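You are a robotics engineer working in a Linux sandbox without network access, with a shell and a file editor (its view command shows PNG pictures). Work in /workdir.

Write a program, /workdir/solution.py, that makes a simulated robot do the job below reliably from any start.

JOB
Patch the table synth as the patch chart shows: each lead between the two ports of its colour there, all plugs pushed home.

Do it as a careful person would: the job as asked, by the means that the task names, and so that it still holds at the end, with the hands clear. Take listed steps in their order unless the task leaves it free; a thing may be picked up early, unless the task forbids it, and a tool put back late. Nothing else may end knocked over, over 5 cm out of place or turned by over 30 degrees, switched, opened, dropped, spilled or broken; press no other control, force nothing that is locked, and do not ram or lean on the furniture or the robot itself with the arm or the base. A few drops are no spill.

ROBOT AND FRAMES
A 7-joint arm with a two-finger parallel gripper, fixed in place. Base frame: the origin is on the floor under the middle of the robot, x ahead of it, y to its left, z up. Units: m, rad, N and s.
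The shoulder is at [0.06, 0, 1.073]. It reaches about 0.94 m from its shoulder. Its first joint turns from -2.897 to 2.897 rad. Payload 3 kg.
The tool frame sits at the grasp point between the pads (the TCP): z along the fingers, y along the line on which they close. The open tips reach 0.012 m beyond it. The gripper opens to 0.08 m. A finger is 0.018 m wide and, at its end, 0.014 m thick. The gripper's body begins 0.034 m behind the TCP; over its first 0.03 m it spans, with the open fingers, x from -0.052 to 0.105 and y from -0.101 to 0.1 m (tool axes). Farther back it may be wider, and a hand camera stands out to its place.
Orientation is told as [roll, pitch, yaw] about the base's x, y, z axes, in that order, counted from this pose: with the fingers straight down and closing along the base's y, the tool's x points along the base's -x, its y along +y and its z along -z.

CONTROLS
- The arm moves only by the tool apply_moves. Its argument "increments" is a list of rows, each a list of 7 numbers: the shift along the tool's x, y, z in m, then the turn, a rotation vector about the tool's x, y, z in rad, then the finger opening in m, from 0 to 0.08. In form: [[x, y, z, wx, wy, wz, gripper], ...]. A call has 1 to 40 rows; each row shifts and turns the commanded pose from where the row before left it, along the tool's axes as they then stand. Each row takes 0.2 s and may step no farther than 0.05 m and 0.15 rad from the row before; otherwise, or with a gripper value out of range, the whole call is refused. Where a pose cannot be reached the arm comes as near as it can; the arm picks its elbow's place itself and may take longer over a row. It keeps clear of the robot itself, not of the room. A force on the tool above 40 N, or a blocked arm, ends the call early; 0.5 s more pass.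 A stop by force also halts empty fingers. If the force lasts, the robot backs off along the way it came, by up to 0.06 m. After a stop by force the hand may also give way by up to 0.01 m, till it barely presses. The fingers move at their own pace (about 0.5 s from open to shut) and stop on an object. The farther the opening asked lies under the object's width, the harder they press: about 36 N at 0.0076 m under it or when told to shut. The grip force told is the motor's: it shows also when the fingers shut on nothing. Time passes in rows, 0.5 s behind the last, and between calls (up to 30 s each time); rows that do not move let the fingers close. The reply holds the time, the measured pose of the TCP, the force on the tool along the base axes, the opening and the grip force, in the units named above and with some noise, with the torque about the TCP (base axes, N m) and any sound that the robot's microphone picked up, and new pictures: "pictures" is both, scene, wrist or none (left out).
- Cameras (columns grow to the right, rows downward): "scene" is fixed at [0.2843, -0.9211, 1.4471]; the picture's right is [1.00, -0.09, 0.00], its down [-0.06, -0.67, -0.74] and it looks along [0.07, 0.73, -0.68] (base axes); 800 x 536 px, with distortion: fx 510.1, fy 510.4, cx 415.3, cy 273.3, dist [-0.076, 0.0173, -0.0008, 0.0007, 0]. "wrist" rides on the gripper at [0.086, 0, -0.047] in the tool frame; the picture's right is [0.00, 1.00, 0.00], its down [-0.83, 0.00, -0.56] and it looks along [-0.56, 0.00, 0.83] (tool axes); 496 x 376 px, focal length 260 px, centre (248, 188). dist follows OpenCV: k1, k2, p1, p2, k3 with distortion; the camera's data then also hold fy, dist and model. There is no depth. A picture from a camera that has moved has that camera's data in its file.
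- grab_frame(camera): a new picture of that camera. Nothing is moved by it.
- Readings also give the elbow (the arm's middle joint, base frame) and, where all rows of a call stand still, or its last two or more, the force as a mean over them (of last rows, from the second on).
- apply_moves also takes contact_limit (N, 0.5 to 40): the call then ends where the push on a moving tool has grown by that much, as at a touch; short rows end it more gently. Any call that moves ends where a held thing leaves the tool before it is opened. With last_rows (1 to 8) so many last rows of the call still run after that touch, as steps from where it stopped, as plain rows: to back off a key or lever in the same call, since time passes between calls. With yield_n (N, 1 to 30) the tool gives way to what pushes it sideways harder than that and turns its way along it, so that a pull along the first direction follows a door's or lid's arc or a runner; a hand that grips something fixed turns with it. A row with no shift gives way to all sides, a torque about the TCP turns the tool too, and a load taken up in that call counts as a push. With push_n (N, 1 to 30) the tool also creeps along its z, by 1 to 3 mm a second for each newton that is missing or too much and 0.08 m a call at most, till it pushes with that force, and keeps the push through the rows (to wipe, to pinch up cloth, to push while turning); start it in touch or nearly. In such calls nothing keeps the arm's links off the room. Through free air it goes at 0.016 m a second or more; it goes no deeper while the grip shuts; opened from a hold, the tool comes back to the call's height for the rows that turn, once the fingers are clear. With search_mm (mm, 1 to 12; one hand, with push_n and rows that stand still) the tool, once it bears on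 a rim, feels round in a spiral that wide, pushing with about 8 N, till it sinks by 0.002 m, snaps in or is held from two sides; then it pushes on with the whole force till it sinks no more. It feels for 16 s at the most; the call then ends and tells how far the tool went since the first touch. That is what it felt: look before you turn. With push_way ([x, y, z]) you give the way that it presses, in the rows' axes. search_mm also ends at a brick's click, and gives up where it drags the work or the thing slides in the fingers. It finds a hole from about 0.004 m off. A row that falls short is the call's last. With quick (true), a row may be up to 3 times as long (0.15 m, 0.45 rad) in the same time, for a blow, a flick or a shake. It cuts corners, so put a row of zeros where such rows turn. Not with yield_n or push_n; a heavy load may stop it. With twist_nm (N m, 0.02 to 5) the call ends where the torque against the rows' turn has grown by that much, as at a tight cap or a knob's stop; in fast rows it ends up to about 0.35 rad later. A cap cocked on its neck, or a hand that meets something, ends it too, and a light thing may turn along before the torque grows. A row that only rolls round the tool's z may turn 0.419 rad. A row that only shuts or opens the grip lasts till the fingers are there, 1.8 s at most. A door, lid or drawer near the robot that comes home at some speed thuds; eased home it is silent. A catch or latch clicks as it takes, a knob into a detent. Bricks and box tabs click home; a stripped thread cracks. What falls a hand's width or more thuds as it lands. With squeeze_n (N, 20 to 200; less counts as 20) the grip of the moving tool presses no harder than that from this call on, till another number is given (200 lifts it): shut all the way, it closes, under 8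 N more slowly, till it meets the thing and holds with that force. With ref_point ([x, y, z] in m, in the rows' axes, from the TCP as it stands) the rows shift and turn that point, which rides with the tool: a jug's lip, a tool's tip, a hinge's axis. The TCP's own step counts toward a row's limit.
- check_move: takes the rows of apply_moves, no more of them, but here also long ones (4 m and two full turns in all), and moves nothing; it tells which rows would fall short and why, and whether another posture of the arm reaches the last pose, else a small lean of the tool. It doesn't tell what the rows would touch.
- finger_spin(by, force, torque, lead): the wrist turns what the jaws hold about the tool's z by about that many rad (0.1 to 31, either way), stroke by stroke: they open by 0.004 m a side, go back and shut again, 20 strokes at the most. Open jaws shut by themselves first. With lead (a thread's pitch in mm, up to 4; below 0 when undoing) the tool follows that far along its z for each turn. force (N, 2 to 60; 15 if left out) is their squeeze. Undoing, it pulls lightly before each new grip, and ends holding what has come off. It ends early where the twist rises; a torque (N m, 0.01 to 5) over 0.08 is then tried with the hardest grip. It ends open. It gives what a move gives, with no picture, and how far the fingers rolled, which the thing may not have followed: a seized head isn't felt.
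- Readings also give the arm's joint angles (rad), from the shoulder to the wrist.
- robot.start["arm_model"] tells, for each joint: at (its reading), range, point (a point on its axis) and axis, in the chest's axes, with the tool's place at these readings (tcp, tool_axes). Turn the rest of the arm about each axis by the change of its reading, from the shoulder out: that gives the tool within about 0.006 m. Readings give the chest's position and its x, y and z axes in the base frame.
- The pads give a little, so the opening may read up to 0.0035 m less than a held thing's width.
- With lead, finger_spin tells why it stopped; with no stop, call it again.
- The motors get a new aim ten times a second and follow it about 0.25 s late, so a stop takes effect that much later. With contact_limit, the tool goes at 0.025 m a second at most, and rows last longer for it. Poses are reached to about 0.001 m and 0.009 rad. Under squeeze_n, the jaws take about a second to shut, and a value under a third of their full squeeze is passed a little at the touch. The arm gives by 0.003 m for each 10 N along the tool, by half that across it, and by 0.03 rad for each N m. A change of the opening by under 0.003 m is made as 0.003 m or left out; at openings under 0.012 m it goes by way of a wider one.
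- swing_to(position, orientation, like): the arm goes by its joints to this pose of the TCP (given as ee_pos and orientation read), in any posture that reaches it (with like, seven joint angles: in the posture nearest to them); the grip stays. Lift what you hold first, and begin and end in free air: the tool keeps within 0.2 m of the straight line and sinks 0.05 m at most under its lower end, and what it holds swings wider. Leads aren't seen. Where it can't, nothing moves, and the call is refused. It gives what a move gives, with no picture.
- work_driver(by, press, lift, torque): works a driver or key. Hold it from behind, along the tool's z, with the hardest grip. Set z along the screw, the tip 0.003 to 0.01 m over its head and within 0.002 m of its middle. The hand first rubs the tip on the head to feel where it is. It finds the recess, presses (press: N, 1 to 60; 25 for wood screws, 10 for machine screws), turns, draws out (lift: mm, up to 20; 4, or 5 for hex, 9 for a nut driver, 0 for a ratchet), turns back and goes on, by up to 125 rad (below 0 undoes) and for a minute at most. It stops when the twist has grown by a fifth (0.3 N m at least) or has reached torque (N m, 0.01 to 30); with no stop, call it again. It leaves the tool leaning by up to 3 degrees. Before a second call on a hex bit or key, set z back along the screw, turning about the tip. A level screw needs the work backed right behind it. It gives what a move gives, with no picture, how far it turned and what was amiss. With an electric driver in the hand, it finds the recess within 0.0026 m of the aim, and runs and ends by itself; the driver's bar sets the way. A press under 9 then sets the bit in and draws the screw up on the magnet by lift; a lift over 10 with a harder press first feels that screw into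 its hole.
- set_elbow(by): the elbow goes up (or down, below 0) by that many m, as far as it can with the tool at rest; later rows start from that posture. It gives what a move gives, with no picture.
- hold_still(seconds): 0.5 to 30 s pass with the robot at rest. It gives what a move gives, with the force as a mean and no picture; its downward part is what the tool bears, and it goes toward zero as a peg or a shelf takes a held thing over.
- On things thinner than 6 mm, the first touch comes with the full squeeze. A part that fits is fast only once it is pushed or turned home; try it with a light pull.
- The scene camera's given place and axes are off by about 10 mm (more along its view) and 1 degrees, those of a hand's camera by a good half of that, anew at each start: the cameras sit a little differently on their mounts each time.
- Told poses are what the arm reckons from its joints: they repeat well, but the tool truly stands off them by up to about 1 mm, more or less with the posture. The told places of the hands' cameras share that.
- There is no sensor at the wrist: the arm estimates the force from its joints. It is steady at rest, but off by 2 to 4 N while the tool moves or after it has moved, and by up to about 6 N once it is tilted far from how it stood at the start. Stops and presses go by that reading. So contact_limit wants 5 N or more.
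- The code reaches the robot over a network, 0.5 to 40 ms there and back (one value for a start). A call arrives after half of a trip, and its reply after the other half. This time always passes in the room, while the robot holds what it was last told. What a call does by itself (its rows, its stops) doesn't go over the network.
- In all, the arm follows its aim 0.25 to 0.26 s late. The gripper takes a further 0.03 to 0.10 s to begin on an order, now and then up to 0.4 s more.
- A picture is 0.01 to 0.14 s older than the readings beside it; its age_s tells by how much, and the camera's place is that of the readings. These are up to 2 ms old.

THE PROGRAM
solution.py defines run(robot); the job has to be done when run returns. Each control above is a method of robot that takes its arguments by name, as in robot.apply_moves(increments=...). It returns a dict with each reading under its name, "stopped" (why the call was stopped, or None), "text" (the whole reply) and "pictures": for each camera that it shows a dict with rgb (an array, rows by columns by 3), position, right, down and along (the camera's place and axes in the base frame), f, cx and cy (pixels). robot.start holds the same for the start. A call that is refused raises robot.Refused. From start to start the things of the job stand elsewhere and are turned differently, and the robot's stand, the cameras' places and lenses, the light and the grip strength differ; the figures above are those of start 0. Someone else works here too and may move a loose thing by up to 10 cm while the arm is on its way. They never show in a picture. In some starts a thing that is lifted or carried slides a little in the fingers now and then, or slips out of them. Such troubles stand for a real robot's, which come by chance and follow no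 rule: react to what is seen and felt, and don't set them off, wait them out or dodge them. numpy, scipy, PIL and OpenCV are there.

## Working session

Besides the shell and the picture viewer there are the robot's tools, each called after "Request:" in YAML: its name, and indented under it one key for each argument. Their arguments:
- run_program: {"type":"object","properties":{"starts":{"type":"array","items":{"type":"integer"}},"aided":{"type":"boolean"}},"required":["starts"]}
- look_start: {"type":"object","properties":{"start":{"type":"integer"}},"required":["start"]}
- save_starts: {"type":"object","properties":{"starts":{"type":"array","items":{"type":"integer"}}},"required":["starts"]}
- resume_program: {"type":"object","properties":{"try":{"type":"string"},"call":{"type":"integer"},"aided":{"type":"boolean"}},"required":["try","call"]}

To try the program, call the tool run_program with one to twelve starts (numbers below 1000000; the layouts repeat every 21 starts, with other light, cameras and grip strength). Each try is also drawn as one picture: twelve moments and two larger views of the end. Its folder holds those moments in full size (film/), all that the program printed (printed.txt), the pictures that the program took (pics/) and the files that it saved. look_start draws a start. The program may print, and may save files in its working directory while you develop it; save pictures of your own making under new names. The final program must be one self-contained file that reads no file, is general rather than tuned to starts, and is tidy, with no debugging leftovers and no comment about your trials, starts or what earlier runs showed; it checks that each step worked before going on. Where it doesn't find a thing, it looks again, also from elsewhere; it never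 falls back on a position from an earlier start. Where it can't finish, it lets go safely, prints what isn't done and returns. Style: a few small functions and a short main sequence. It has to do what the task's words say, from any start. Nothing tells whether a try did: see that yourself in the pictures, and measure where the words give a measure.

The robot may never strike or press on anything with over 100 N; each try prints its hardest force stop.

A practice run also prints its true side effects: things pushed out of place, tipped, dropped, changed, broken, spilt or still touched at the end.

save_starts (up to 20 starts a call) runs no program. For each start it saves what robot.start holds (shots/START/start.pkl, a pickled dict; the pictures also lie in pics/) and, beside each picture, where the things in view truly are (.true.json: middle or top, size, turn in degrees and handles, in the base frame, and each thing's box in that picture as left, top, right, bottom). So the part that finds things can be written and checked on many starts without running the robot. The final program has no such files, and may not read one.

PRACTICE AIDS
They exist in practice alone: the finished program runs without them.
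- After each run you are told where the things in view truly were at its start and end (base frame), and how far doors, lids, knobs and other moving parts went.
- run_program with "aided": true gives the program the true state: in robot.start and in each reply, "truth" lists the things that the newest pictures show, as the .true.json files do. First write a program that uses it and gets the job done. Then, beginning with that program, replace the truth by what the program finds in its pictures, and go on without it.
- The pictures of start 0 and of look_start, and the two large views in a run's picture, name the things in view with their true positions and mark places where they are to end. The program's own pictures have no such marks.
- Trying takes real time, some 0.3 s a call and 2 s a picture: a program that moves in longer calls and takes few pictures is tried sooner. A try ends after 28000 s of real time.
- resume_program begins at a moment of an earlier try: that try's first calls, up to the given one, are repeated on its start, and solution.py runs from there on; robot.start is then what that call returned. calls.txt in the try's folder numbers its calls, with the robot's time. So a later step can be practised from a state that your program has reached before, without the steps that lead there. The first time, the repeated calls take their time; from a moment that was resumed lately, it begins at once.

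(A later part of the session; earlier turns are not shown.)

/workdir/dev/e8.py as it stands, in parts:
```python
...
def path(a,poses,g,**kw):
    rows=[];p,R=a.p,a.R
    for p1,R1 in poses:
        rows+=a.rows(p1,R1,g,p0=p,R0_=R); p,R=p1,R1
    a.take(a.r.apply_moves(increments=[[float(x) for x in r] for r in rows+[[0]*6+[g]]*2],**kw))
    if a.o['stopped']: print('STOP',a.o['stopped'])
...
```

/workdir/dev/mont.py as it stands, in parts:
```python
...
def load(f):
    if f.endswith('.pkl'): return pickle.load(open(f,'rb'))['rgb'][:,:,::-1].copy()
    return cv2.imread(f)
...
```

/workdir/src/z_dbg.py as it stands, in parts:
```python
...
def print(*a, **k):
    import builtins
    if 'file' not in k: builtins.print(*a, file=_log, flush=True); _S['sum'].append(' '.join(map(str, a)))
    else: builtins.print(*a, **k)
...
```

```bash
cd /workdir && cat src/b_see.py src/c_plug.py; cat dev/show.sh dev/t18.py dev/t7.py; ls runs/027_start60 | head -30
```

```text
# ---------------------------------------------------------------- pictures

class View:
    """A hand camera's picture; mount is the camera's shift and turn from where it is said to sit."""

    def __init__(self, picture, mount):
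        self.picture, self.rgb = picture, np.asarray(picture["rgb"])
        axes = np.array([picture["right"], picture["down"], picture["along"]], float).T
        self.camera = Frame(picture["position"] + axes @ mount[:3], axes @ turn(mount[3:]))

    def pixel(self, points):
        seen = self.camera.into(points)
        flat = seen[..., :2] / np.maximum(seen[..., 2:], 1e-3)
        return flat * self.picture["f"] + [self.picture["cx"] - 0.5, self.picture["cy"] - 0.5]

    def sample(self, image, points, outside=0):
        pixels = self.pixel(points).astype(np.float32)
        return cv2.remap(image, pixels[..., 0], pixels[..., 1], cv2.INTER_LINEAR, borderValue=(outside,) * 3)


def smooth(image, sigma):
    return cv2.GaussianBlur(image, (0, 0), sigma)


def peaks(score, least, apart):
    top = (score >= cv2.dilate(score, np.ones((apart, apart), np.uint8))) & (score > least)
    return tuple(np.argwhere(top)[np.argsort(-score[top])].T)


def log_grey(rgb):
    return np.log(rgb.astype(np.float32).mean(-1) + 8)


def tint(rgb, white):
    """Hue in degrees, saturation and brightness, on log scales counted from white."""
    c = np.log(np.asarray(rgb, np.float32) + 10) - np.log(np.float32(white) + 10)
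    u, v = c[..., 0] - c[..., 1], c[..., 2] - c[..., 1]
    return np.degrees(np.arctan2(v, u)), np.hypot(u, v), c.max(-1)


def hue_gap(hue, colour):
    return abs((hue - HUES[colour][0] + 180) % 360 - 180)


def likeness(rgb, white, colour):
    """How well each pixel fits a lead's colour, from 0 to 1."""
    hue, saturation, brightness = tint(smooth(rgb, 0.6), white)
    if colour == "white":
        return ramp(saturation, 0.42, 0.16) * ramp(brightness, -0.75, -0.35)
    like = ramp(hue_gap(hue, colour) / HUES[colour][1], 1.4, 0.8) * ramp(brightness, -1.7, -1.2)
    if colour == "orange":                                    # wood has the same hue, but glows less
        wood = np.float32((hue_gap(hue, colour) < 18) & (saturation > 0.35) & (brightness > -0.8))
        glow = saturation + brightness
        usual = cv2.blur(glow * wood, (91, 91)) / (cv2.blur(wood, (91, 91)) + 0.01)
        return like * ramp(glow - np.clip(usual, 0.2, 0.6), 0.08, 0.36) * ramp(saturation, 0.4, 0.6)
    return like * (ramp(saturation, 0.6, 0.95) if colour == "yellow" else ramp(saturation, 0.3, 0.65))


# ---------------------------------------------------------------- the panel and the chart in pictures

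def ring_score(top, step):
    """How much each place of a picture from above looks like the middle of a port's dark ring."""
    grey = smooth(log_grey(top), 0.5)
    paper = cv2.morphologyEx(grey, cv2.MORPH_CLOSE, np.ones((2 * int(0.0125 / step) + 1,) * 2, np.uint8))
    dark = ramp(paper - grey, 0, 0.3)
    n = int(0.014 / step) + 1
    i, j = np.mgrid[-n:n + 1, -n:n + 1] * step
    sectors = []
    for angle in np.arange(8) * np.pi / 4:
        wedge = np.maximum(np.cos(np.arctan2(j, i) - angle) - 0.8, 0)
        inner, outer = wedge * (abs(np.hypot(i, j) - 0.0065) < 0.002), wedge * (abs(np.hypot(i, j) - 0.0118) < 0.0017)
        sectors.append(cv2.filter2D(dark, -1, np.float32(inner / inner.sum() - outer / outer.sum())))
    return np.sort(sectors, 0)[1:5].mean(0)


def has_header(view, panel):
    """Whether the black band with paper on both sides runs behind the ports."""
    before, band, behind = (view.sample(view.rgb, lattice(Frame(panel.out([x, 0, 0]), panel.axes), (0.004, 0.13), 0.002))
                            for x in (0.062, 0.086, 0.1))
    paper = np.percentile(before.min(-1), 70)
    return np.percentile(band.max(-1), 25) < 0.8 * paper and np.percentile(behind.min(-1), 80) > 0.75 * paper


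def find_port_grid(view, height, least):
    """The frame, scaled to fit, in which at least so many ports show at about this height; else None."""
    eye, axis = view.camera.origin, view.camera.axes[:, 2]
    points = lattice(level(eye + axis * (height - eye[2]) / axis[2]), (0.45, 0.45), 0.0015)
    top = view.sample(view.rgb, points)
    pale = cv2.blur(cv2.cvtColor(top, cv2.COLOR_RGB2HSV)[..., 1], (15, 15)) <= 100
    rings = points[peaks(ring_score(top, 0.0015) * pale, 0.15, 15)][:60]
    most, best = least, None
    for a, b, row in product(rings, rings, (-1, 0, 1)):
        scale = length(a - b) / (5 * PORT_PITCH)
        if abs(scale - 1) < 0.125:
            axes = turn((bearing(a - b) - np.pi / 2) * UP) * scale
            grid = Frame((a + b) / 2 + axes[:, 0] * row * PORT_PITCH, axes)
            miss = length(grid.out(GRID * PORT_PITCH)[:, None] - rings).min(1)
            votes = np.maximum(1 - (miss / 0.007) ** 2, 0).sum()
            if votes > most and has_header(view, grid):
                most, best = votes, grid
    return best


def ring_pixels(view, panel, reach):
    """The pixels of the middles of those rings that show within reach of their places, by port number."""
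    rays, radii = heading(np.arange(32) * np.pi / 16), np.arange(0.0058, 0.0126, 0.0002)
    grey, found = log_grey(view.rgb), {}
    for number, place in enumerate(panel.out(GRID * PORT_PITCH)):
        points = lattice(level(place), (reach + 0.02,) * 2, 0.001)
        score = ring_score(view.sample(view.rgb, points), 0.001)[20:-20, 20:-20]
        middle = points[20:-20, 20:-20].reshape(-1, 3)[score.argmax()]
        profile = view.sample(grey, middle + rays[:, None] * radii[:, None], np.nan)
        rise = np.maximum(np.nan_to_num(profile[:, 4:] - profile[:, :-4]), 0) ** 2
        rise *= (rise > 0.3 * rise.max(1, keepdims=True)) * (np.ptp(profile, axis=1, keepdims=True) < 0.7)
        clear = rise.max(1) > 0.001
        if score.max() < 0.15 or clear.sum() < 20:
            continue
        rim = rise[clear] @ radii[2:-2] / rise[clear].sum(1)
        terms, weights = np.c_[rays[clear, :2], np.ones(len(rim))], np.ones(len(rim))
        for _ in range(8):
            circle = np.linalg.lstsq(terms * weights[:, None], rim * weights, rcond=None)[0]
            weights = 1 / (1 + ((terms @ circle - rim) / 0.0005) ** 2)
        if weights.sum() > 16 and abs(circle[2] - 0.009) < 0.0015:
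            found[number] = view.pixel(middle + [*circle[:2], 0])
    return found


def fit_panel(shots, panel, mount, slack):
    """The panel's frame and the camera's mount that explain the rings in the shots.

    slack tells how far the panel's x, y, z and yaw and the mount's six numbers may be off.
    """
    start = np.r_[panel.origin, panel.yaw, mount]

    def misses(change):
        x = start + change * slack
        ports = level(x[:3], x[3]).out(GRID * PORT_PITCH)
        rows = [View(picture, x[4:]).pixel(ports[list(rings)]) - list(rings.values()) for picture, rings in shots if rings]
        return np.r_[np.vstack(rows).ravel(), change]

    change = np.zeros(10)
    for pixels in (5, 0.5):
        change = least_squares(misses, change, loss="soft_l1", f_scale=pixels).x
    x = start + change * slack
    return level(x[:3], x[3]), x[4:]


def paper_white(view, panel):
    rgb = view.sample(view.rgb, lattice(panel, (0.06, 0.14), 0.004)).reshape(-1, 3)
    rgb = rgb[rgb.min(1) > 0]
    return np.median(rgb[rgb.sum(1) >= np.median(rgb.sum(1))], 0)


def find_chart(view, panel):
    """How well the chart fits, and its frame: from the middle of its foot, x up its face, y to its left."""
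    darkest = smooth(view.rgb.min(-1).astype(np.float32), 1)
    paper = cv2.blur(cv2.dilate(darkest, np.ones((25, 25), np.uint8)), (15, 15))
    ink = np.clip(1.1 - darkest / np.maximum(paper, 60), 0.2, 0.7)
    discs, across = GRID * CHART_PITCH + [CHART_RISE, 0, 0], np.linspace(-0.13, 0.13, 27)
    inked = [list(product(0.235 + both(0.004), across, [0])),
             (discs[:, None] + 0.004 * heading(np.arange(4) * np.pi / 2)).reshape(-1, 3)]
    blank = [list(product(0.235 + both(0.011), across, [0])),
             (discs[:, None] + 0.012 * heading(np.arange(2, 7) * np.pi / 4)).reshape(-1, 3),
             list(product(np.linspace(0.1, 0.24, 15), both(0.14, 0.15, 0.17), [0]))]
    lean, table = turn([0, -CHART_LEAN, 0]), panel.origin[2] - SYNTH_HEIGHT
    marks = np.vstack(inked + blank) @ lean.T
    weights = np.concatenate([np.full(len(part), sign / len(part)) for sign, parts in ((1, inked), (-1, blank)) for part in parts])

    def score(x, image=ink):
        points = marks @ turn(-x[:, 2:] * UP) + np.c_[x[:, :2], np.full(len(x), table)][:, None]
        return view.sample(image, points, 0.7) @ weights + 0.2

    tries = np.array([[*panel.out([x, y, 0])[:2], panel.yaw + yaw] for x, y, yaw in
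                      product(np.arange(0.12, 0.42, 0.008), np.arange(-0.24, 0.24, 0.012), np.arange(-0.6, 0.6, 0.05))])
    rough = np.concatenate([score(part, smooth(ink, 2)) for part in np.array_split(tries, 8)])
    fit, x = max((climb(score, x, [0.005, 0.008, 0.03]) for x in tries[np.argsort(-rough)[:20]]), key=lambda found: found[0])
    return fit, Frame([*x[:2], table], turn(x[2] * UP) @ lean)


def read_patch(view, chart):
    """The two ports that the chart marks in each colour, and how well the least clear mark fits, from 0 to 1."""
    radii, fits = np.array([0.002, 0.003, 0.006, 0.007, 0.008, 0.0125]), []
    for disc in GRID * CHART_PITCH + [CHART_RISE, 0, 0]:
        circles = view.sample(view.rgb, chart.out(disc + radii[:, None, None] * heading(np.arange(16) * np.pi / 8)))
        inside, paper = np.median(circles[:2], (0, 1)), np.percentile(circles[-1], 75, axis=0)
        hue, saturation, _ = tint(inside, paper)
        outlined = 1 - np.median(circles[2:-1].mean(-1).min(0)) / (inside.mean() + 1)
        coloured = ramp(saturation, 0.2, 0.45)
        fits.append([coloured * (1 - hue_gap(hue, colour) / 90) for colour in HUES] + [(1 - coloured) * ramp(outlined, 0, 0.15)])
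    fits = np.repeat(np.transpose(fits), 2, 0)
    marks, discs = linear_sum_assignment(fits, maximize=True)
    patch = {colour: sorted(PORTS[disc] for disc in pair) for colour, pair in zip([*HUES, "white"], discs.reshape(-1, 2))}
    return patch, fits[marks, discs].min()


# ---------------------------------------------------------------- plugs in pictures

def strip(along, across, weight):
    s, t = np.meshgrid(np.arange(*along, 0.002), across)
    return np.c_[s.ravel(), t.ravel(), np.full(s.size, weight / s.size)]


# Where a plug's colour should and should not show: rows of (toward the pin, across, weight).
OUTLINE = np.vstack([strip((-0.015, 0.016), both(0.0015, 0.004, 0.0056), 0.65),
                     strip((-0.015, 0.016), both(0.0084, 0.0100), -0.45),
                     strip((0.0155, 0.016), both(0.001, 0.003, 0.005), 0.12),
                     strip((-0.0155, -0.015), both(0.003, 0.005), 0.08),
                     strip((0.0185, 0.023), both(0.001, 0.003, 0.005), -0.3),
                     strip((-0.023, -0.0185), both(0.0062, 0.0075), -0.15),
                     strip((-0.030, -0.019), both(0.0007), 0.15)])
CORD = np.vstack([strip((-0.011, 0.012), both(0.0007), 1), strip((-0.011, 0.012), both(0.004, 0.006), -1)])


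def outline_score(sights, plugs, outline=OUTLINE):
    """How well plugs, rows of (barrel's x, y, z, pin's azimuth, rise), fit pairs of a view and its likeness."""
    middles, ways = plugs[:, :3], heading(plugs[:, 3], plugs[:, 4])
    along, across, weights = outline.T
    bulge = np.sqrt(np.maximum(BARREL_RADIUS ** 2 - across ** 2, 0)) * np.clip(along / 0.015, -1, 1)
    scores = []
    for view, like in sights:
        rays = middles - view.camera.origin
        sides = np.cross(ways, rays)
        slant = np.minimum(abs((ways * rays).sum(1)) / length(sides), 2)
        points = (middles[:, None] + (along + slant[:, None] * bulge)[..., None] * ways[:, None]
                  + across[:, None] * (sides / length(sides)[:, None])[:, None])
        scores.append(view.sample(like, points) @ weights)
    return np.mean(scores, 0)


def fit_plug(sights, guess, table):
    """The score and the plug that fit best near the guess; lying flat on the table wins in doubt."""
    def flat(x):
        return np.c_[x[:, :2], np.full(len(x), table + BARREL_RADIUS), x[:, 2], np.zeros(len(x))]

    fits = []
    for start in (guess, guess * [1, 1, 1, 1, -1] + [0, 0, 0, np.pi, 0]):
        score, plug = climb(lambda x: outline_score(sights, x), start, [0.002, 0.002, 0.002, 0.1, 0.1])
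        fits.append((score - 0.08, plug))
        score, plug = climb(lambda x: outline_score(sights, flat(x)), plug[[0, 1, 3]], [0.002, 0.002, 0.1], 10, 40)
        fits.append((score, flat(plug[None])[0]))
    return max(fits, key=lambda fit: fit[0])


def find_plugs(sights, table):
    """The plugs that two views show, as (score, plug), the best first."""
    (view, like), (other_view, other_like) = sights
    eye = view.camera.origin
    points = lattice(level([*eye[:2], table + BARREL_RADIUS]), (0.45, 0.45), 0.002)
    top = view.sample(like, points)
    fits = []
    for spot in points[peaks(smooth(top, 2.2) - 0.6 * smooth(top, 9), 0.2, 5)][:14]:
        ray = spot + np.arange(-0.04, 0.09, 0.002)[:, None] * (eye - spot) / (eye - spot)[2]
        match = other_view.sample(smooth(other_like, 2.5) - 0.6 * smooth(other_like, 10), ray[None])[0]
        best = 0.2
        for middle, rises in ((spot, [0]), (ray[match.argmax()], [-1, -0.5, 0, 0.5, 1])):
            rise, azimuth, along, across = np.array(list(product(rises, np.arange(16) * np.pi / 8, both(0.003, 0.01), (-0.004, 0, 0.004)))).T
            tries = np.c_[middle + heading(azimuth, rise) * along[:, None] + heading(azimuth + np.pi / 2) * across[:, None], azimuth, rise]
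            scores = outline_score(sights, tries)
            if scores.max() > best:
                best = scores.max()
                fits.append(fit_plug(sights, tries[scores.argmax()], table))
    found = []
    for score, plug in sorted(fits, key=lambda fit: -fit[0]):
        gaps = [Frame(other[:3], turn(other[3] * UP) @ turn([0, -other[4], 0])).into(plug[:3]) for _, other in found]
        if score > 0.4 and all(abs(gap[0]) > 0.05 or length(gap[1:]) > 0.01 for gap in gaps):
            found.append((score, plug))
    return found


def find_cord(sights, middle, table):
    """Short stretches of a cord that three views show round a place, as rows like a plug's."""
    floor = lattice(level([*middle[:2], table]), (0.18, 0.18), 0.003).reshape(-1, 3)
    points = floor + np.arange(0.002, 0.14, 0.003)[:, None, None] * UP
    shown = np.min([view.sample(smooth(like, 1) - smooth(like, 6), points) for view, like in sights], 0)
    points = left = points[shown > 0.15][np.argsort(-shown[shown > 0.15])]
    fits = []
    while len(left) and len(fits) < 80:
        near, left = points[length(points - left[0]) < 0.012], left[length(left - left[0]) > 0.012]
        way = np.linalg.svd(near - near.mean(0), full_matrices=False)[2][0]
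        guess = [*near.mean(0), bearing(way), np.arctan2(way[2], length(way[:2]))]
        fits.append(climb(lambda x: outline_score(sights, x, CORD), guess, [0.0015] * 3 + [0.25] * 2, 8, 30))
    return [piece for score, piece in fits if min(outline_score([sight], piece[None], CORD) for sight in sights) > 0.4]


def find_pin(shots, x, z):
    """Where the held pin shows near this z on the plane at this x of the tool frame: its clearness and its end's y and z.

    The pin has two long edges and an end, and it stays the same while the ground behind it changes.
    """
    step = 0.00025
    ys, zs = np.arange(-27, 28) * step, np.arange(0.012, 0.11, step)
    plane = np.stack([np.full((len(zs), len(ys)), x), *np.meshgrid(ys, zs)], -1)
    images = np.log([view.sample(view.rgb, hand.out(plane)).astype(np.float32) + 10 for view, hand in shots])
    across = ramp(length(images[:, :, 8:] - images[:, :, :-8]), 0.03, 0.3)
    along = ramp(length(np.roll(images, 6, 1) - np.roll(images, -6, 1)), 0.03, 0.3).mean(0)
    same = ramp(np.ptp(images, axis=0).mean(-1), 0.3, 0.08)
    along, same = (cv2.blur(image, (15, 1))[:, 16:-17] for image in (along, same))
    totals = np.cumsum(np.median(np.minimum(across[:, :, 25:], across[:, :, :-25]), 0) + 0.5 * same - 0.65, 0)
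    score = (totals - np.minimum.accumulate(totals)) / 96 + 0.14 * along - ((zs[:, None] - z) / 0.035) ** 2
    row, column = np.unravel_index(score.argmax(), score.shape)
    return score.max(), ys[column] + 16.5 * step, zs[row]


awk -v a="call $2 " -v n=$3 'index($0,"> patch_plug")&&index($0,a){f=1} f&&n-->0' runs/$1/log.txt | grep -v "^> best_grasp\|^> loose_plugs\|^< locate" | cut -c1-${4:-190}
import sys,re,glob,pickle; sys.path.insert(0,'/workdir')
from sol import *
num=lambda s:[float(x) for x in re.findall(r'-?\d+\.\d*(?:e-?\d+)?',s)]
for d in sys.argv[1:]:
    z=pickle.load(open(sorted(glob.glob(d+'/*measure_tip.pkl'))[0],'rb'))['panel'][0][2]; out=''
    print(d,round(z,4))
    for l in open(d+'/log.txt'):
        if l.startswith('> push_home'):
            print(out); tip=np.array(num(l)[:3]); out=l[13:19]
        elif 'push_n' in l:
            v=num(l.split('}')[1]); dep=z-tool(np.array(v[:6])).out(tip)[2]
            out+=f" {'P' if '29' in l[:24] else 'p' if 'yield' in l else 'r'}{dep*1000:.1f}({np.hypot(v[6],v[7]):.0f},{v[8]:.0f}){'!' if 'snap' in l else ''}"
    print(out)
import sys,glob,pickle,time; sys.path.insert(0,'/workdir')
from sol import *
np.set_printoptions(precision=3,suppress=True,linewidth=200)
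class R:
    start=pickle.load(open('shots/0/start.pkl','rb'))
    def check_move(s,**k): return {}
PATCH={'red':[(0,0),(1,0)],'yellow':[(1,1),(2,0)],'orange':[(1,2),(3,0)],'purple':[(0,1),(4,1)],'blue':[(2,1),(4,0)],'green':[(3,1),(5,1)],'white':[(4,2),(5,0)]}
def load(*files):
    j=Job(R()); ps=[pickle.load(open(f,'rb')) for f in files]
    p=ps[-1]; j.panel=level(*p['panel']); j.chart=Frame(*p['chart']); j.white=p['white']; j.patch=PATCH; j.seated=list(p['seated']); j.arm.pose=p['pose']; j.arm.mount=p['mount']
    return j,[View(p,p['mount']) for p in ps],ps
if __name__=='__main__':
  for d in sys.argv[1:]:
    j,V,ps=load(*sorted(glob.glob(d+'/*find_leads.pkl'))[:4]); it=iter([V[:2],V[2:]])
    j.survey=lambda *a: next(it)
    t=time.time(); j.find_leads(j.patch); print(d,round(time.time()-t,1),{c:len(v) for c,v in j.loose.items()})
    j.lanes = j.panel.into([plug[:3] for plugs in j.loose.values() for plug in plugs])
    left=list(PATCH)
    while left:
        t=time.time(); c=j.next_lead(left); t=time.time()-t; sd=j.side_of(j.loose[c][0]); r=j.landing(c,PATCH[c],sd)
        print(' ',c,round(r[0],3),r[1],j.panel.into(r[2])[:2],round(t,1),end=';'); left.remove(c); j.loose[c]=[]
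    print()
001_find_synth.pkl
002_find_synth.pkl
003_find_synth.pkl
004_find_synth.pkl
005_read_chart.pkl
006_read_chart.pkl
007_find_leads.pkl
008_find_leads.pkl
009_find_leads.pkl
010_find_leads.pkl
011_locate.pkl
012_locate.pkl
013_pick.pkl
014_pick.pkl
015_measure_tip.pkl
016_measure_tip.pkl
017_measure_tip.pkl
018_locate.pkl
019_locate.pkl
020_pick.pkl
021_pick.pkl
022_measure_tip.pkl
023_measure_tip.pkl
024_measure_tip.pkl
025_locate.pkl
026_locate.pkl
027_pick.pkl
028_pick.pkl
029_measure_tip.pkl
030_measure_tip.pkl
```

```bash
cd /workdir && cat > dev/t21.py <<'EOF'
import sys,glob,pickle,os; sys.path.insert(0,'/workdir')
import numpy as np
# history of the z of every upright plug
for d in sys.argv[1:]:
    hist={}
    for f in sorted(glob.glob(d+'/[0-9]*.pkl')):
        p=pickle.load(open(f,'rb'))
        for t in p.get('truth') or []:
            if 'plug' in t['name'] and 0.775<t['centre'][2]<0.80 and (t.get('tilt') or 0)<8 or False:
                h=hist.setdefault(t['name'],[])
                z=round(t['centre'][2],4)
                if not h or abs(h[-1][1]-z)>0.0004: h.append((os.path.basename(f)[:-4],z))
    print(d)
    for n,h in hist.items(): print('  ',n,h)
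EOF
python3 dev/t21.py runs/027_start55 runs/027_start58 runs/027_start60; python3 - <<'EOF'
import pickle,glob
p=pickle.load(open(sorted(glob.glob('/workdir/runs/027_start60/*end.pkl'))[-1],'rb'))
for t in p['truth']: print(t)
EOF
```

```text
runs/027_start55
   purple plug [('032_locate', 0.781)]
   orange plug [('060_locate', 0.781)]
   red plug [('074_locate', 0.781), ('081_locate', 0.782), ('082_locate', 0.781), ('082_locate', 0.782), ('083_pick', 0.781), ('083_pick', 0.782), ('084_pick', 0.781), ('084_pick', 0.782), ('085_measure_tip', 0.781), ('085_measure_tip', 0.782), ('086_measure_tip', 0.781), ('086_measure_tip', 0.782), ('087_measure_tip', 0.781), ('087_measure_tip', 0.782), ('088_locate', 0.781), ('088_locate', 0.782), ('089_locate', 0.781), ('089_locate', 0.782), ('090_pick', 0.781), ('090_pick', 0.782), ('091_pick', 0.781), ('091_pick', 0.782), ('092_measure_tip', 0.781), ('092_measure_tip', 0.782), ('093_measure_tip', 0.781), ('093_measure_tip', 0.782), ('094_measure_tip', 0.781), ('094_measure_tip', 0.782), ('095_locate', 0.781), ('095_locate', 0.782), ('096_locate', 0.781), ('096_locate', 0.782), ('097_pick', 0.781), ('097_pick', 0.782), ('098_pick', 0.781), ('098_pick', 0.782), ('099_measure_tip', 0.781), ('099_measure_tip', 0.782), ('100_measure_tip', 0.781), ('100_measure_tip', 0.782), ('101_measure_tip', 0.781), ('101_measure_tip', 0.782), ('102_locate', 0.781), ('102_locate', 0.782), ('103_locate', 0.781), ('103_locate', 0.782), ('104_pick', 0.781), ('104_pick', 0.782), ('105_pick', 0.781), ('105_pick', 0.782), ('106_measure_tip', 0.781), ('106_measure_tip', 0.782), ('107_measure_tip', 0.781), ('107_measure_tip', 0.782), ('108_measure_tip', 0.781), ('108_measure_tip', 0.782), ('109_check_ports', 0.781), ('109_check_ports', 0.782), ('110_check_ports',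 0.781), ('110_check_ports', 0.782), ('111_end', 0.781), ('111_end', 0.782)]
   blue plug [('088_locate', 0.782), ('095_locate', 0.781), ('095_locate', 0.782), ('096_locate', 0.781), ('096_locate', 0.782), ('097_pick', 0.781), ('097_pick', 0.782), ('098_pick', 0.781), ('098_pick', 0.782), ('099_measure_tip', 0.781), ('099_measure_tip', 0.782), ('100_measure_tip', 0.781), ('100_measure_tip', 0.782), ('101_measure_tip', 0.781), ('101_measure_tip', 0.782), ('102_locate', 0.781), ('102_locate', 0.782), ('103_locate', 0.781), ('103_locate', 0.782), ('104_pick', 0.781), ('104_pick', 0.782), ('105_pick', 0.781), ('105_pick', 0.782), ('106_measure_tip', 0.781), ('106_measure_tip', 0.782), ('107_measure_tip', 0.781), ('107_measure_tip', 0.782), ('108_measure_tip', 0.781), ('108_measure_tip', 0.782), ('109_check_ports', 0.781)]
   yellow plug [('102_locate', 0.783), ('109_check_ports', 0.781), ('109_check_ports', 0.783), ('110_check_ports', 0.781), ('110_check_ports', 0.783), ('111_end', 0.781), ('111_end', 0.783)]
runs/027_start58
   red plug [('018_locate', 0.781)]
   purple plug [('067_locate', 0.781)]
   blue plug [('081_locate', 0.781)]
   orange plug [('124_locate', 0.782), ('131_locate', 0.783), ('131_locate', 0.782), ('132_locate', 0.783), ('132_locate', 0.782), ('133_recover', 0.783), ('133_recover', 0.782), ('134_check_ports', 0.783), ('134_check_ports', 0.782), ('135_check_ports', 0.783), ('135_check_ports', 0.782), ('136_find_leads', 0.783), ('136_find_leads', 0.782), ('137_find_leads', 0.783), ('137_find_leads', 0.782), ('138_find_leads', 0.783), ('138_find_leads', 0.782), ('139_find_leads', 0.783), ('139_find_leads', 0.782), ('140_tow', 0.783), ('140_tow', 0.782), ('141_tow', 0.783), ('141_tow', 0.782), ('142_tow', 0.783), ('142_tow', 0.782), ('143_recover', 0.783),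 ('143_recover', 0.782), ('144_check_ports', 0.783), ('144_check_ports', 0.782), ('145_check_ports', 0.783), ('145_check_ports', 0.782), ('146_find_leads', 0.783), ('146_find_leads', 0.782), ('147_find_leads', 0.783), ('147_find_leads', 0.782), ('148_find_leads', 0.783), ('148_find_leads', 0.782), ('149_find_leads', 0.783), ('149_find_leads', 0.782), ('150_locate', 0.783), ('150_locate', 0.782), ('151_locate', 0.783), ('151_locate', 0.782), ('152_recover', 0.783), ('152_recover', 0.782), ('153_find_synth', 0.783), ('153_find_synth', 0.782), ('154_find_synth', 0.783), ('154_find_synth', 0.782), ('155_find_synth', 0.783), ('155_find_synth', 0.782), ('156_find_synth', 0.783), ('156_find_synth', 0.782), ('157_check_ports', 0.783), ('157_check_ports', 0.782), ('158_check_ports', 0.783), ('158_check_ports', 0.782), ('159_find_leads', 0.783), ('159_find_leads', 0.782), ('160_find_leads', 0.783), ('160_find_leads', 0.782), ('161_find_leads', 0.783), ('161_find_leads', 0.782), ('162_find_leads', 0.783), ('162_find_leads', 0.782), ('163_tow', 0.783), ('163_tow', 0.782), ('164_tow', 0.783), ('164_tow', 0.782), ('165_tow', 0.783), ('165_tow', 0.782), ('166_recover', 0.783), ('166_recover', 0.782), ('167_check_ports', 0.783), ('167_check_ports', 0.782), ('168_check_ports', 0.783), ('168_check_ports', 0.782), ('169_find_leads', 0.783), ('169_find_leads', 0.782), ('170_find_leads', 0.783), ('170_find_leads', 0.782), ('171_find_leads', 0.783), ('171_find_leads', 0.782), ('172_find_leads', 0.783), ('172_find_leads', 0.782), ('173_locate', 0.783), ('173_locate', 0.782), ('174_locate', 0.783), ('174_locate', 0.782), ('175_recover', 0.783), ('175_recover', 0.782), ('176_check_ports', 0.783), ('176_check_ports', 0.782), ('177_check_ports', 0.783), ('177_check_ports', 0.782), ('178_find_leads',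 0.783), ('178_find_leads', 0.782), ('179_find_leads', 0.783), ('179_find_leads', 0.782), ('180_find_leads', 0.783), ('180_find_leads', 0.782), ('181_find_leads', 0.783), ('181_find_leads', 0.782), ('182_tow', 0.783), ('182_tow', 0.782), ('183_tow', 0.783), ('183_tow', 0.782), ('184_tow', 0.783), ('184_tow', 0.782), ('185_recover', 0.783), ('185_recover', 0.782), ('186_check_ports', 0.783), ('186_check_ports', 0.782), ('187_check_ports', 0.783), ('187_check_ports', 0.782), ('188_find_leads', 0.783), ('188_find_leads', 0.782), ('189_find_leads', 0.783), ('189_find_leads', 0.782), ('190_find_leads', 0.783), ('190_find_leads', 0.782), ('191_find_leads', 0.783), ('191_find_leads', 0.782), ('192_locate', 0.783), ('192_locate', 0.782), ('193_locate', 0.783), ('193_locate', 0.782), ('194_recover', 0.783), ('194_recover', 0.782), ('195_check_ports', 0.783), ('195_check_ports', 0.782), ('196_check_ports', 0.783), ('196_check_ports', 0.782), ('197_find_leads', 0.783), ('197_find_leads', 0.782), ('198_find_leads', 0.783), ('198_find_leads', 0.782), ('199_find_leads', 0.783), ('199_find_leads', 0.782), ('200_find_leads', 0.783), ('200_find_leads', 0.782), ('201_tow', 0.783), ('201_tow', 0.782), ('202_tow', 0.783), ('202_tow', 0.782), ('203_tow', 0.783), ('203_tow', 0.782), ('204_recover', 0.783), ('204_recover', 0.782), ('205_check_ports', 0.783), ('205_check_ports', 0.782), ('206_check_ports', 0.783), ('206_check_ports', 0.782), ('207_find_leads', 0.783), ('207_find_leads', 0.782), ('208_find_leads', 0.783), ('208_find_leads', 0.782), ('209_find_leads', 0.783), ('209_find_leads', 0.782), ('210_find_leads', 0.783), ('210_find_leads', 0.782), ('211_check_ports', 0.783), ('211_check_ports', 0.782), ('212_check_ports', 0.783), ('212_check_ports', 0.782), ('213_locate', 0.783), ('213_locate',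 0.782), ('214_locate', 0.783), ('214_locate', 0.782), ('215_pick', 0.783), ('215_pick', 0.782), ('216_pick', 0.783), ('216_pick', 0.782), ('217_recover', 0.783), ('217_recover', 0.782), ('218_check_ports', 0.783), ('218_check_ports', 0.782), ('219_check_ports', 0.783), ('219_check_ports', 0.782), ('220_find_leads', 0.783), ('220_find_leads', 0.782), ('221_find_leads', 0.783), ('221_find_leads', 0.782), ('222_find_leads', 0.783), ('222_find_leads', 0.782), ('223_find_leads', 0.783), ('223_find_leads', 0.782), ('224_locate', 0.783), ('224_locate', 0.782), ('225_locate', 0.783), ('225_locate', 0.782), ('226_pick', 0.783), ('226_pick', 0.782), ('227_pick', 0.783), ('227_pick', 0.782), ('228_measure_tip', 0.783), ('228_measure_tip', 0.782), ('229_measure_tip', 0.783), ('229_measure_tip', 0.782), ('230_measure_tip', 0.783), ('230_measure_tip', 0.782), ('231_locate', 0.783), ('231_locate', 0.782), ('232_locate', 0.783), ('232_locate', 0.782), ('233_pick', 0.783), ('233_pick', 0.782), ('234_pick', 0.783), ('234_pick', 0.782), ('235_measure_tip', 0.783), ('235_measure_tip', 0.782), ('236_measure_tip', 0.783), ('236_measure_tip', 0.782), ('237_measure_tip', 0.783), ('237_measure_tip', 0.782), ('238_check_ports', 0.783), ('238_check_ports', 0.782), ('239_check_ports', 0.783), ('239_check_ports', 0.782), ('240_end', 0.783), ('240_end', 0.782)]
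   yellow plug [('231_locate', 0.781)]
runs/027_start60
   purple plug [('018_locate', 0.781), ('025_locate', 0.784), ('025_locate', 0.781), ('026_locate', 0.784), ('026_locate', 0.781), ('027_pick', 0.784), ('027_pick', 0.781), ('028_pick', 0.784), ('028_pick', 0.781), ('029_measure_tip', 0.784), ('029_measure_tip', 0.781), ('030_measure_tip', 0.784), ('030_measure_tip', 0.781), ('031_measure_tip', 0.784), ('031_measure_tip', 0.781), ('032_locate', 0.784), ('032_locate', 0.781), ('033_locate', 0.784), ('033_locate', 0.781), ('034_pick', 0.784), ('034_pick', 0.781), ('035_pick', 0.784), ('035_pick', 0.781), ('036_measure_tip', 0.784), ('036_measure_tip', 0.781), ('037_measure_tip', 0.784), ('037_measure_tip', 0.781), ('038_measure_tip', 0.784), ('038_measure_tip', 0.781), ('039_locate', 0.784), ('039_locate', 0.781), ('040_locate', 0.784), ('040_locate', 0.781), ('041_pick', 0.784), ('041_pick', 0.781), ('042_pick', 0.784), ('042_pick', 0.781), ('043_measure_tip', 0.784), ('043_measure_tip', 0.781), ('044_measure_tip', 0.784), ('044_measure_tip', 0.781), ('045_measure_tip', 0.784), ('045_measure_tip', 0.781), ('046_locate', 0.784), ('046_locate', 0.781), ('047_locate', 0.784), ('047_locate', 0.781), ('048_pick', 0.784), ('048_pick', 0.781), ('049_pick', 0.784), ('049_pick', 0.781), ('050_measure_tip', 0.784), ('050_measure_tip', 0.781), ('051_measure_tip', 0.784), ('051_measure_tip', 0.781), ('052_measure_tip', 0.784), ('052_measure_tip', 0.781), ('053_locate', 0.784), ('053_locate', 0.781), ('054_locate', 0.784), ('054_locate', 0.781), ('055_pick', 0.784), ('055_pick', 0.781), ('056_pick', 0.784), ('056_pick', 0.781), ('057_measure_tip', 0.784), ('057_measure_tip', 0.781), ('058_measure_tip', 0.784), ('058_measure_tip', 0.781), ('059_measure_tip', 0.784), ('059_measure_tip',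 0.781), ('060_locate', 0.784), ('060_locate', 0.781), ('061_locate', 0.784), ('061_locate', 0.781), ('062_pick', 0.784), ('062_pick', 0.781), ('063_pick', 0.784), ('063_pick', 0.781), ('064_measure_tip', 0.784), ('064_measure_tip', 0.781), ('065_measure_tip', 0.784), ('065_measure_tip', 0.781), ('066_measure_tip', 0.784), ('066_measure_tip', 0.781), ('067_locate', 0.784), ('067_locate', 0.781), ('068_locate', 0.784), ('068_locate', 0.781), ('069_pick', 0.784), ('069_pick', 0.781), ('070_pick', 0.784), ('070_pick', 0.781), ('071_measure_tip', 0.784), ('071_measure_tip', 0.781), ('072_measure_tip', 0.784), ('072_measure_tip', 0.781), ('073_measure_tip', 0.784), ('073_measure_tip', 0.781), ('074_locate', 0.784), ('074_locate', 0.781), ('075_locate', 0.784), ('075_locate', 0.781), ('076_pick', 0.784), ('076_pick', 0.781), ('077_pick', 0.784), ('077_pick', 0.781), ('078_measure_tip', 0.784), ('078_measure_tip', 0.781), ('079_measure_tip', 0.784), ('079_measure_tip', 0.781), ('080_measure_tip', 0.784), ('080_measure_tip', 0.781), ('081_locate', 0.784), ('081_locate', 0.781), ('082_locate', 0.784), ('082_locate', 0.781), ('083_pick', 0.784), ('083_pick', 0.781), ('084_pick', 0.784), ('084_pick', 0.781), ('085_measure_tip', 0.784), ('085_measure_tip', 0.781), ('086_measure_tip', 0.784), ('086_measure_tip', 0.781), ('087_measure_tip', 0.784), ('087_measure_tip', 0.781), ('088_locate', 0.784), ('088_locate', 0.781), ('089_locate', 0.784), ('089_locate', 0.781), ('090_pick', 0.784), ('090_pick', 0.781), ('091_pick', 0.784), ('091_pick', 0.781), ('092_measure_tip', 0.784), ('092_measure_tip', 0.781), ('093_measure_tip', 0.784), ('093_measure_tip', 0.781), ('094_measure_tip', 0.784), ('094_measure_tip', 0.781), ('095_locate', 0.784), ('095_locate', 0.781), ('096_locate', 0.784), ('096_locate',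 0.781), ('097_pick', 0.784), ('097_pick', 0.781), ('098_pick', 0.784), ('098_pick', 0.781), ('099_measure_tip', 0.784), ('099_measure_tip', 0.781), ('100_measure_tip', 0.784), ('100_measure_tip', 0.781), ('101_measure_tip', 0.784), ('101_measure_tip', 0.781), ('102_locate', 0.784), ('102_locate', 0.781), ('103_locate', 0.784), ('103_locate', 0.781), ('104_pick', 0.784), ('104_pick', 0.781), ('105_pick', 0.784), ('105_pick', 0.781), ('106_measure_tip', 0.784), ('106_measure_tip', 0.781), ('107_measure_tip', 0.784), ('107_measure_tip', 0.781), ('108_measure_tip', 0.784), ('108_measure_tip', 0.781), ('109_check_ports', 0.784), ('109_check_ports', 0.781), ('110_check_ports', 0.784), ('110_check_ports', 0.781), ('111_end', 0.784), ('111_end', 0.781)]
   blue plug [('046_locate', 0.782), ('053_locate', 0.781), ('054_locate', 0.782), ('054_locate', 0.781), ('055_pick', 0.782), ('055_pick', 0.781), ('056_pick', 0.782), ('056_pick', 0.781), ('057_measure_tip', 0.782), ('057_measure_tip', 0.781), ('058_measure_tip', 0.782), ('058_measure_tip', 0.781), ('059_measure_tip', 0.782), ('059_measure_tip', 0.781), ('060_locate', 0.782), ('060_locate', 0.781), ('061_locate', 0.782), ('061_locate', 0.781), ('062_pick', 0.782), ('062_pick', 0.781), ('063_pick', 0.782), ('063_pick', 0.781), ('064_measure_tip', 0.782), ('064_measure_tip', 0.781), ('065_measure_tip', 0.782), ('065_measure_tip', 0.781), ('066_measure_tip', 0.782), ('066_measure_tip', 0.781), ('067_locate', 0.782), ('067_locate', 0.781), ('068_locate', 0.782), ('068_locate', 0.781), ('069_pick', 0.782), ('069_pick', 0.781), ('070_pick', 0.782), ('070_pick', 0.781), ('071_measure_tip', 0.782), ('071_measure_tip', 0.781), ('072_measure_tip', 0.782), ('072_measure_tip', 0.781), ('073_measure_tip', 0.782), ('073_measure_tip', 0.781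), ('074_locate', 0.782), ('074_locate', 0.781), ('075_locate', 0.782), ('075_locate', 0.781), ('076_pick', 0.782), ('076_pick', 0.781), ('077_pick', 0.782), ('077_pick', 0.781), ('078_measure_tip', 0.782), ('078_measure_tip', 0.781), ('079_measure_tip', 0.782), ('079_measure_tip', 0.781), ('080_measure_tip', 0.782), ('080_measure_tip', 0.781)]
   red plug [('060_locate', 0.781)]
   orange plug [('088_locate', 0.781)]
   yellow plug [('102_locate', 0.781)]
{'name': 'red lead', 'centre': [0.477, -0.047, 0.811], 'corners': [[0.528, 0.0, 0.778], [0.519, 0.006, 0.79], [0.435, -0.072, 0.816], [0.447, -0.119, 0.821]], 'top_z': 0.847}
{'name': 'red plug', 'centre': [0.447, -0.119, 0.781], 'size': [0.014, 0.014, 0.074], 'yaw': -97.0, 'tilt': 0, 'foot_top_z': [0.744, 0.818]}
{'name': 'red plug', 'centre': [0.435, -0.072, 0.781], 'size': [0.014, 0.014, 0.074], 'yaw': 6.0, 'tilt': 0, 'foot_top_z': [0.744, 0.818]}
{'name': 'yellow lead', 'centre': [0.439, -0.081, 0.832], 'corners': [[0.473, -0.02, 0.834], [0.434, -0.014, 0.826], [0.4, -0.13, 0.826], [0.458, -0.165, 0.821]], 'top_z': 0.84}
{'name': 'yellow plug', 'centre': [0.458, -0.165, 0.781], 'size': [0.014, 0.014, 0.074], 'yaw': 150.0, 'tilt': 0, 'foot_top_z': [0.744, 0.818]}
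{'name': 'yellow plug', 'centre': [0.4, -0.13, 0.781], 'size': [0.014, 0.014, 0.074], 'yaw': 91.0, 'tilt': 0, 'foot_top_z': [0.744, 0.818]}
{'name': 'orange lead', 'centre': [0.449, -0.154, 0.809], 'corners': [[0.498, -0.126, 0.787], [0.365, -0.132, 0.828], [0.353, -0.142, 0.821], [0.47, -0.212, 0.821]], 'top_z': 0.844}
{'name': 'orange plug', 'centre': [0.47, -0.212, 0.781], 'size': [0.014, 0.014, 0.074], 'yaw': -83.0, 'tilt': 0, 'foot_top_z': [0.744, 0.818]}
{'name': 'orange plug', 'centre': [0.353, -0.142, 0.781], 'size': [0.014, 0.014, 0.074], 'yaw': -118.0, 'tilt': 0, 'foot_top_z': [0.744, 0.818]}
{'name': 'purple lead', 'centre': [0.379, -0.202, 0.8], 'corners': [[0.431, -0.282, 0.833], [0.389, -0.084, 0.828], [0.389, -0.084, 0.824], [0.395, -0.276, 0.798]], 'top_z': 0.837}
{'name': 'purple plug', 'centre': [0.389, -0.084, 0.784], 'size': [0.014, 0.014, 0.074], 'yaw': -52.0, 'tilt': 0, 'foot_top_z': [0.747, 0.821]}
{'name': 'purple plug', 'centre': [0.434, -0.27, 0.781], 'size': [0.014, 0.014, 0.074], 'yaw': -64.0, 'tilt': 0, 'foot_top_z': [0.744, 0.818]}
{'name': 'blue lead', 'centre': [0.428, -0.266, 0.802], 'corners': [[0.481, -0.259, 0.816], [0.411, -0.177, 0.821], [0.382, -0.301, 0.799], [0.449, -0.321, 0.776]], 'top_z': 0.833}
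{'name': 'blue plug', 'centre': [0.481, -0.259, 0.781], 'size': [0.014, 0.014, 0.074], 'yaw': 98.0, 'tilt': 1, 'foot_top_z': [0.744, 0.818]}
{'name': 'blue plug', 'centre': [0.411, -0.177, 0.781], 'size': [0.014, 0.014, 0.074], 'yaw': 148.0, 'tilt': 0, 'foot_top_z': [0.744, 0.818]}
{'name': 'green lead', 'centre': [0.467, -0.316, 0.807], 'corners': [[0.514, -0.358, 0.773], [0.423, -0.223, 0.821], [0.423, -0.223, 0.821], [0.476, -0.378, 0.791]], 'top_z': 0.839}
```

```bash
cd /workdir && python3 dev/t18.py runs/027_start55 runs/027_start58 runs/027_start60 | cut -c1-330; bash dev/show.sh 027_start60 64 45 200 | tail -22
```

```text
runs/027_start55 0.7734

[4, 2] p19.2(3,13) P30.1(2,15)!
[5, 0] P30.0(3,23)!
[4, 1] P29.9(8,26)!
[0, 1] p19.7(2,8) P30.4(3,1)!
[3, 1] p19.0(6,14) P27.5(1,14) P30.8(4,29)!
[5, 1] p18.6(2,13) P24.8(3,18) P30.3(3,28)!
[3, 0] p19.1(3,11) P30.1(7,28)!
[1, 2] p5.4(1,14) r6.2(1,13) p6.3(1,13) r5.2(22,17) p5.0(4,16) r17.0(7,16) P24.7(2,14) P30.2(2,27)!
[1, 0] p18.0(4,8) P25.1(4,21) P30.3(4,29)!
[0, 0] p18.1(3,9) P24.1(0,22) P29.1(1,24)!
[2, 1] P30.2(4,17)!
[4, 0] p19.5(5,14) P29.8(6,29)!
[1, 1] p21.3(2,10) P30.6(5,33)!
[2, 0] P27.7(1,13) P30.0(2,27)!
runs/027_start58 0.7734

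[1, 0] p19.5(3,10) P31.0(7,26)!
[0, 0] p10.7(4,16) r10.6(13,16) p10.8(2,14) r18.5(5,12) P30.4(1,16)!
[4, 2] p18.6(2,12) P25.9(2,18) P32.8(4,29)!
[5, 0] p18.6(3,12) P29.9(3,15) P32.8(2,-0)!
[4, 1] P14.6(3,8) P18.1(3,10) P27.7(1,14) P32.4(3,28)!
[0, 1] P31.0(6,28)!
[4, 0] p18.1(5,13) P28.8(1,16) P32.2(4,29)!
[2, 1] p19.3(5,13) P31.8(5,23)!
[5, 1] P30.5(6,23)!
[3, 1] p19.9(1,8) P31.4(5,27)! p3.6(4,14) p4.5(2,12) p7.0(4,11)
[1, 2] p4.5(4,10) r8.4(4,9) p10.8(5,11) p13.8(6,10) p17.8(5,9) P34.0(3,4) P42.8(0,2) p26.3(0,-2) p15.3(1,-2) p-1.0(0,-3)
[1, 2] p18.9(3,13) P28.9(2,16)! p21.3(3,8)
[3, 0] p6.5(2,13) r6.2(11,15) p6.2(1,16) r12.9(2,6) p18.0(1,10) P20.7(3,28) P23.8(2,27) P25.9(1,28) P27.2(2,28) P28.7(3,28) P28.7(3,29) P29.3(3,28)!
[1, 1] p18.4(3,9) P29.0(2,16) P31.5(2,27)!
[2, 0] p19.5(3,10) P31.7(6,22)!
runs/027_start60 0.7734

[4, 1] p18.0(1,12) P22.2(3,18) P30.5(2,23)!
[0, 1] p16.3(2,10) P27.3(3,10) P32.5(1,29)!
[4, 2] p19.7(1,8) P30.0(2,22)!
[5, 0] p18.3(2,11) P31.0(5,19)!
[4, 0] p17.8(2,7) P30.5(3,14)!
[2, 1] p17.9(3,11) P23.7(2,19) P30.5(3,27)! p10.5(3,6)
[1, 0] p17.2(2,10) P26.9(3,19) P31.1(3,28)!
[0, 0] p17.2(2,8) P26.2(3,21) P29.7(4,26)!
[3, 1] p11.1(3,12) r11.1(10,15) p11.2(1,14) r18.8(8,15) P30.5(4,16)!
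[5, 1] p17.0(0,9) P23.1(3,21) P27.6(1,28) P27.7(2,28) P28.1(2,28) P29.7(3,30) P29.7(4,28) P29.7(3,28) p28.4(1,-15) p27.8(1,-13) p25.9(4,-16) p23.8(3,-17) p17.9(1,-18) p14.1(1,-17) p4.0(4,-18) p-19.1(2,-21)
[5, 1] p-21.2(3,-1) r-27.6(3,1) p-12.9(3,4) p-1.4(3,2) p9.6(2,3) p9.8(1,12) r10.7(19,16) p10.7(4,14) r19.4(9,18) P24.5(1,22) P28.1(1,29) P28.2(2,28) P28.3(2,28) P28.6(3,31) P28.8(4,28)
[1, 2] p16.9(2,5) P26.5(4,17) P30.2(3,27)!
[3, 0] p18.7(3,11) P30.6(5,21)!
[1, 1] p18.4(2,9) P30.4(2,18)!
[2, 0] p15.1(1,8) P24.4(5,22) P29.8(3,28)!
   truth in hand purple plug [-0.0067 -0.0005  0.0239] 4
   92 {'contact_limit': 6} [0.3755, -0.075, 0.8354] [0.0, -0.005, -1.326] F [3.0, -1.1, 0.2] 0.0129  stopped in row 5: the force on the tool changed by as much as was asked; th
  pic 023_measure_tip
   truth in hand purple plug [-0.0052 -0.0008  0.0241] 6
  pic 024_measure_tip
   truth in hand purple plug [-0.0058 -0.0005  0.0243] 6
< find_pin [0.8722, -0.0001, 0.0663] cpu 0.0
< measure_tip [-0.0038 -0.0003  0.062 ] cpu 0.3
> enter [[0, 1], [-0.0038 -0.0003  0.062 ], -1.3260, -0.0344] call 97 t 192.6 q [1.623, 0.232, -1.658, 2.882, 0.707, 0.363, 0.618]
   99 {'contact_limit': 6} [0.3878, -0.0717, 0.8233] [-0.002, -0.033, -1.328] F [0.4, -0.6, 0.7] 0.0129  stopped in row 7: the force on the tool changed by as much as was asked; th
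< enter True cpu 0.0
> push_home [[0, 1], [-0.0038 -0.0003  0.062 ]] call 99 t 195.5 q [1.346, 0.197, -1.358, 2.887, 0.67, 0.258, 0.668]
   100 {'push_n': 14, 'yield_n': 3} [0.3876, -0.0714, 0.8189] [0.003, -0.038, -1.325] F [1.3, 1.9, 10.2] 0.0129  None
   101 {'push_n': 29, 'yield_n': 3} [0.3874, -0.0706, 0.8079] [0.003, -0.042, -1.326] F [2.3, -1.5, 9.6] 0.0129  None
   102 {'push_n': 29, 'yield_n': 3} [0.3872, -0.0706, 0.8026] [0.007, -0.047, -1.326] F [1.3, 0.0, 29.0] 0.0129 snap None
   103 {} [0.3866, -0.0707, 0.8057] [0.007, -0.046, -1.327] F [5.2, -3.7, -8.6] 0.0129  None
> patch_plug [white] call 105 t 204.9 q [2.005, 0.49, -2.0, 2.901, 0.782, 0.586, 0.6]
  reach 107 swing_to [1.88, 0.003, -2.096, 1.859, 0.009, 1.286, -0.789] ]
> pick [white] call 107 t 214.8 q [1.88, 0.003, -2.096, 1.859, 0.009, 1.286, -0.789]
> locate [white] call 107 t 214.8 q [1.88, 0.003, -2.096, 1.859, 0.009, 1.286, -0.789]
  pic 025_locate
  pic 026_locate
```

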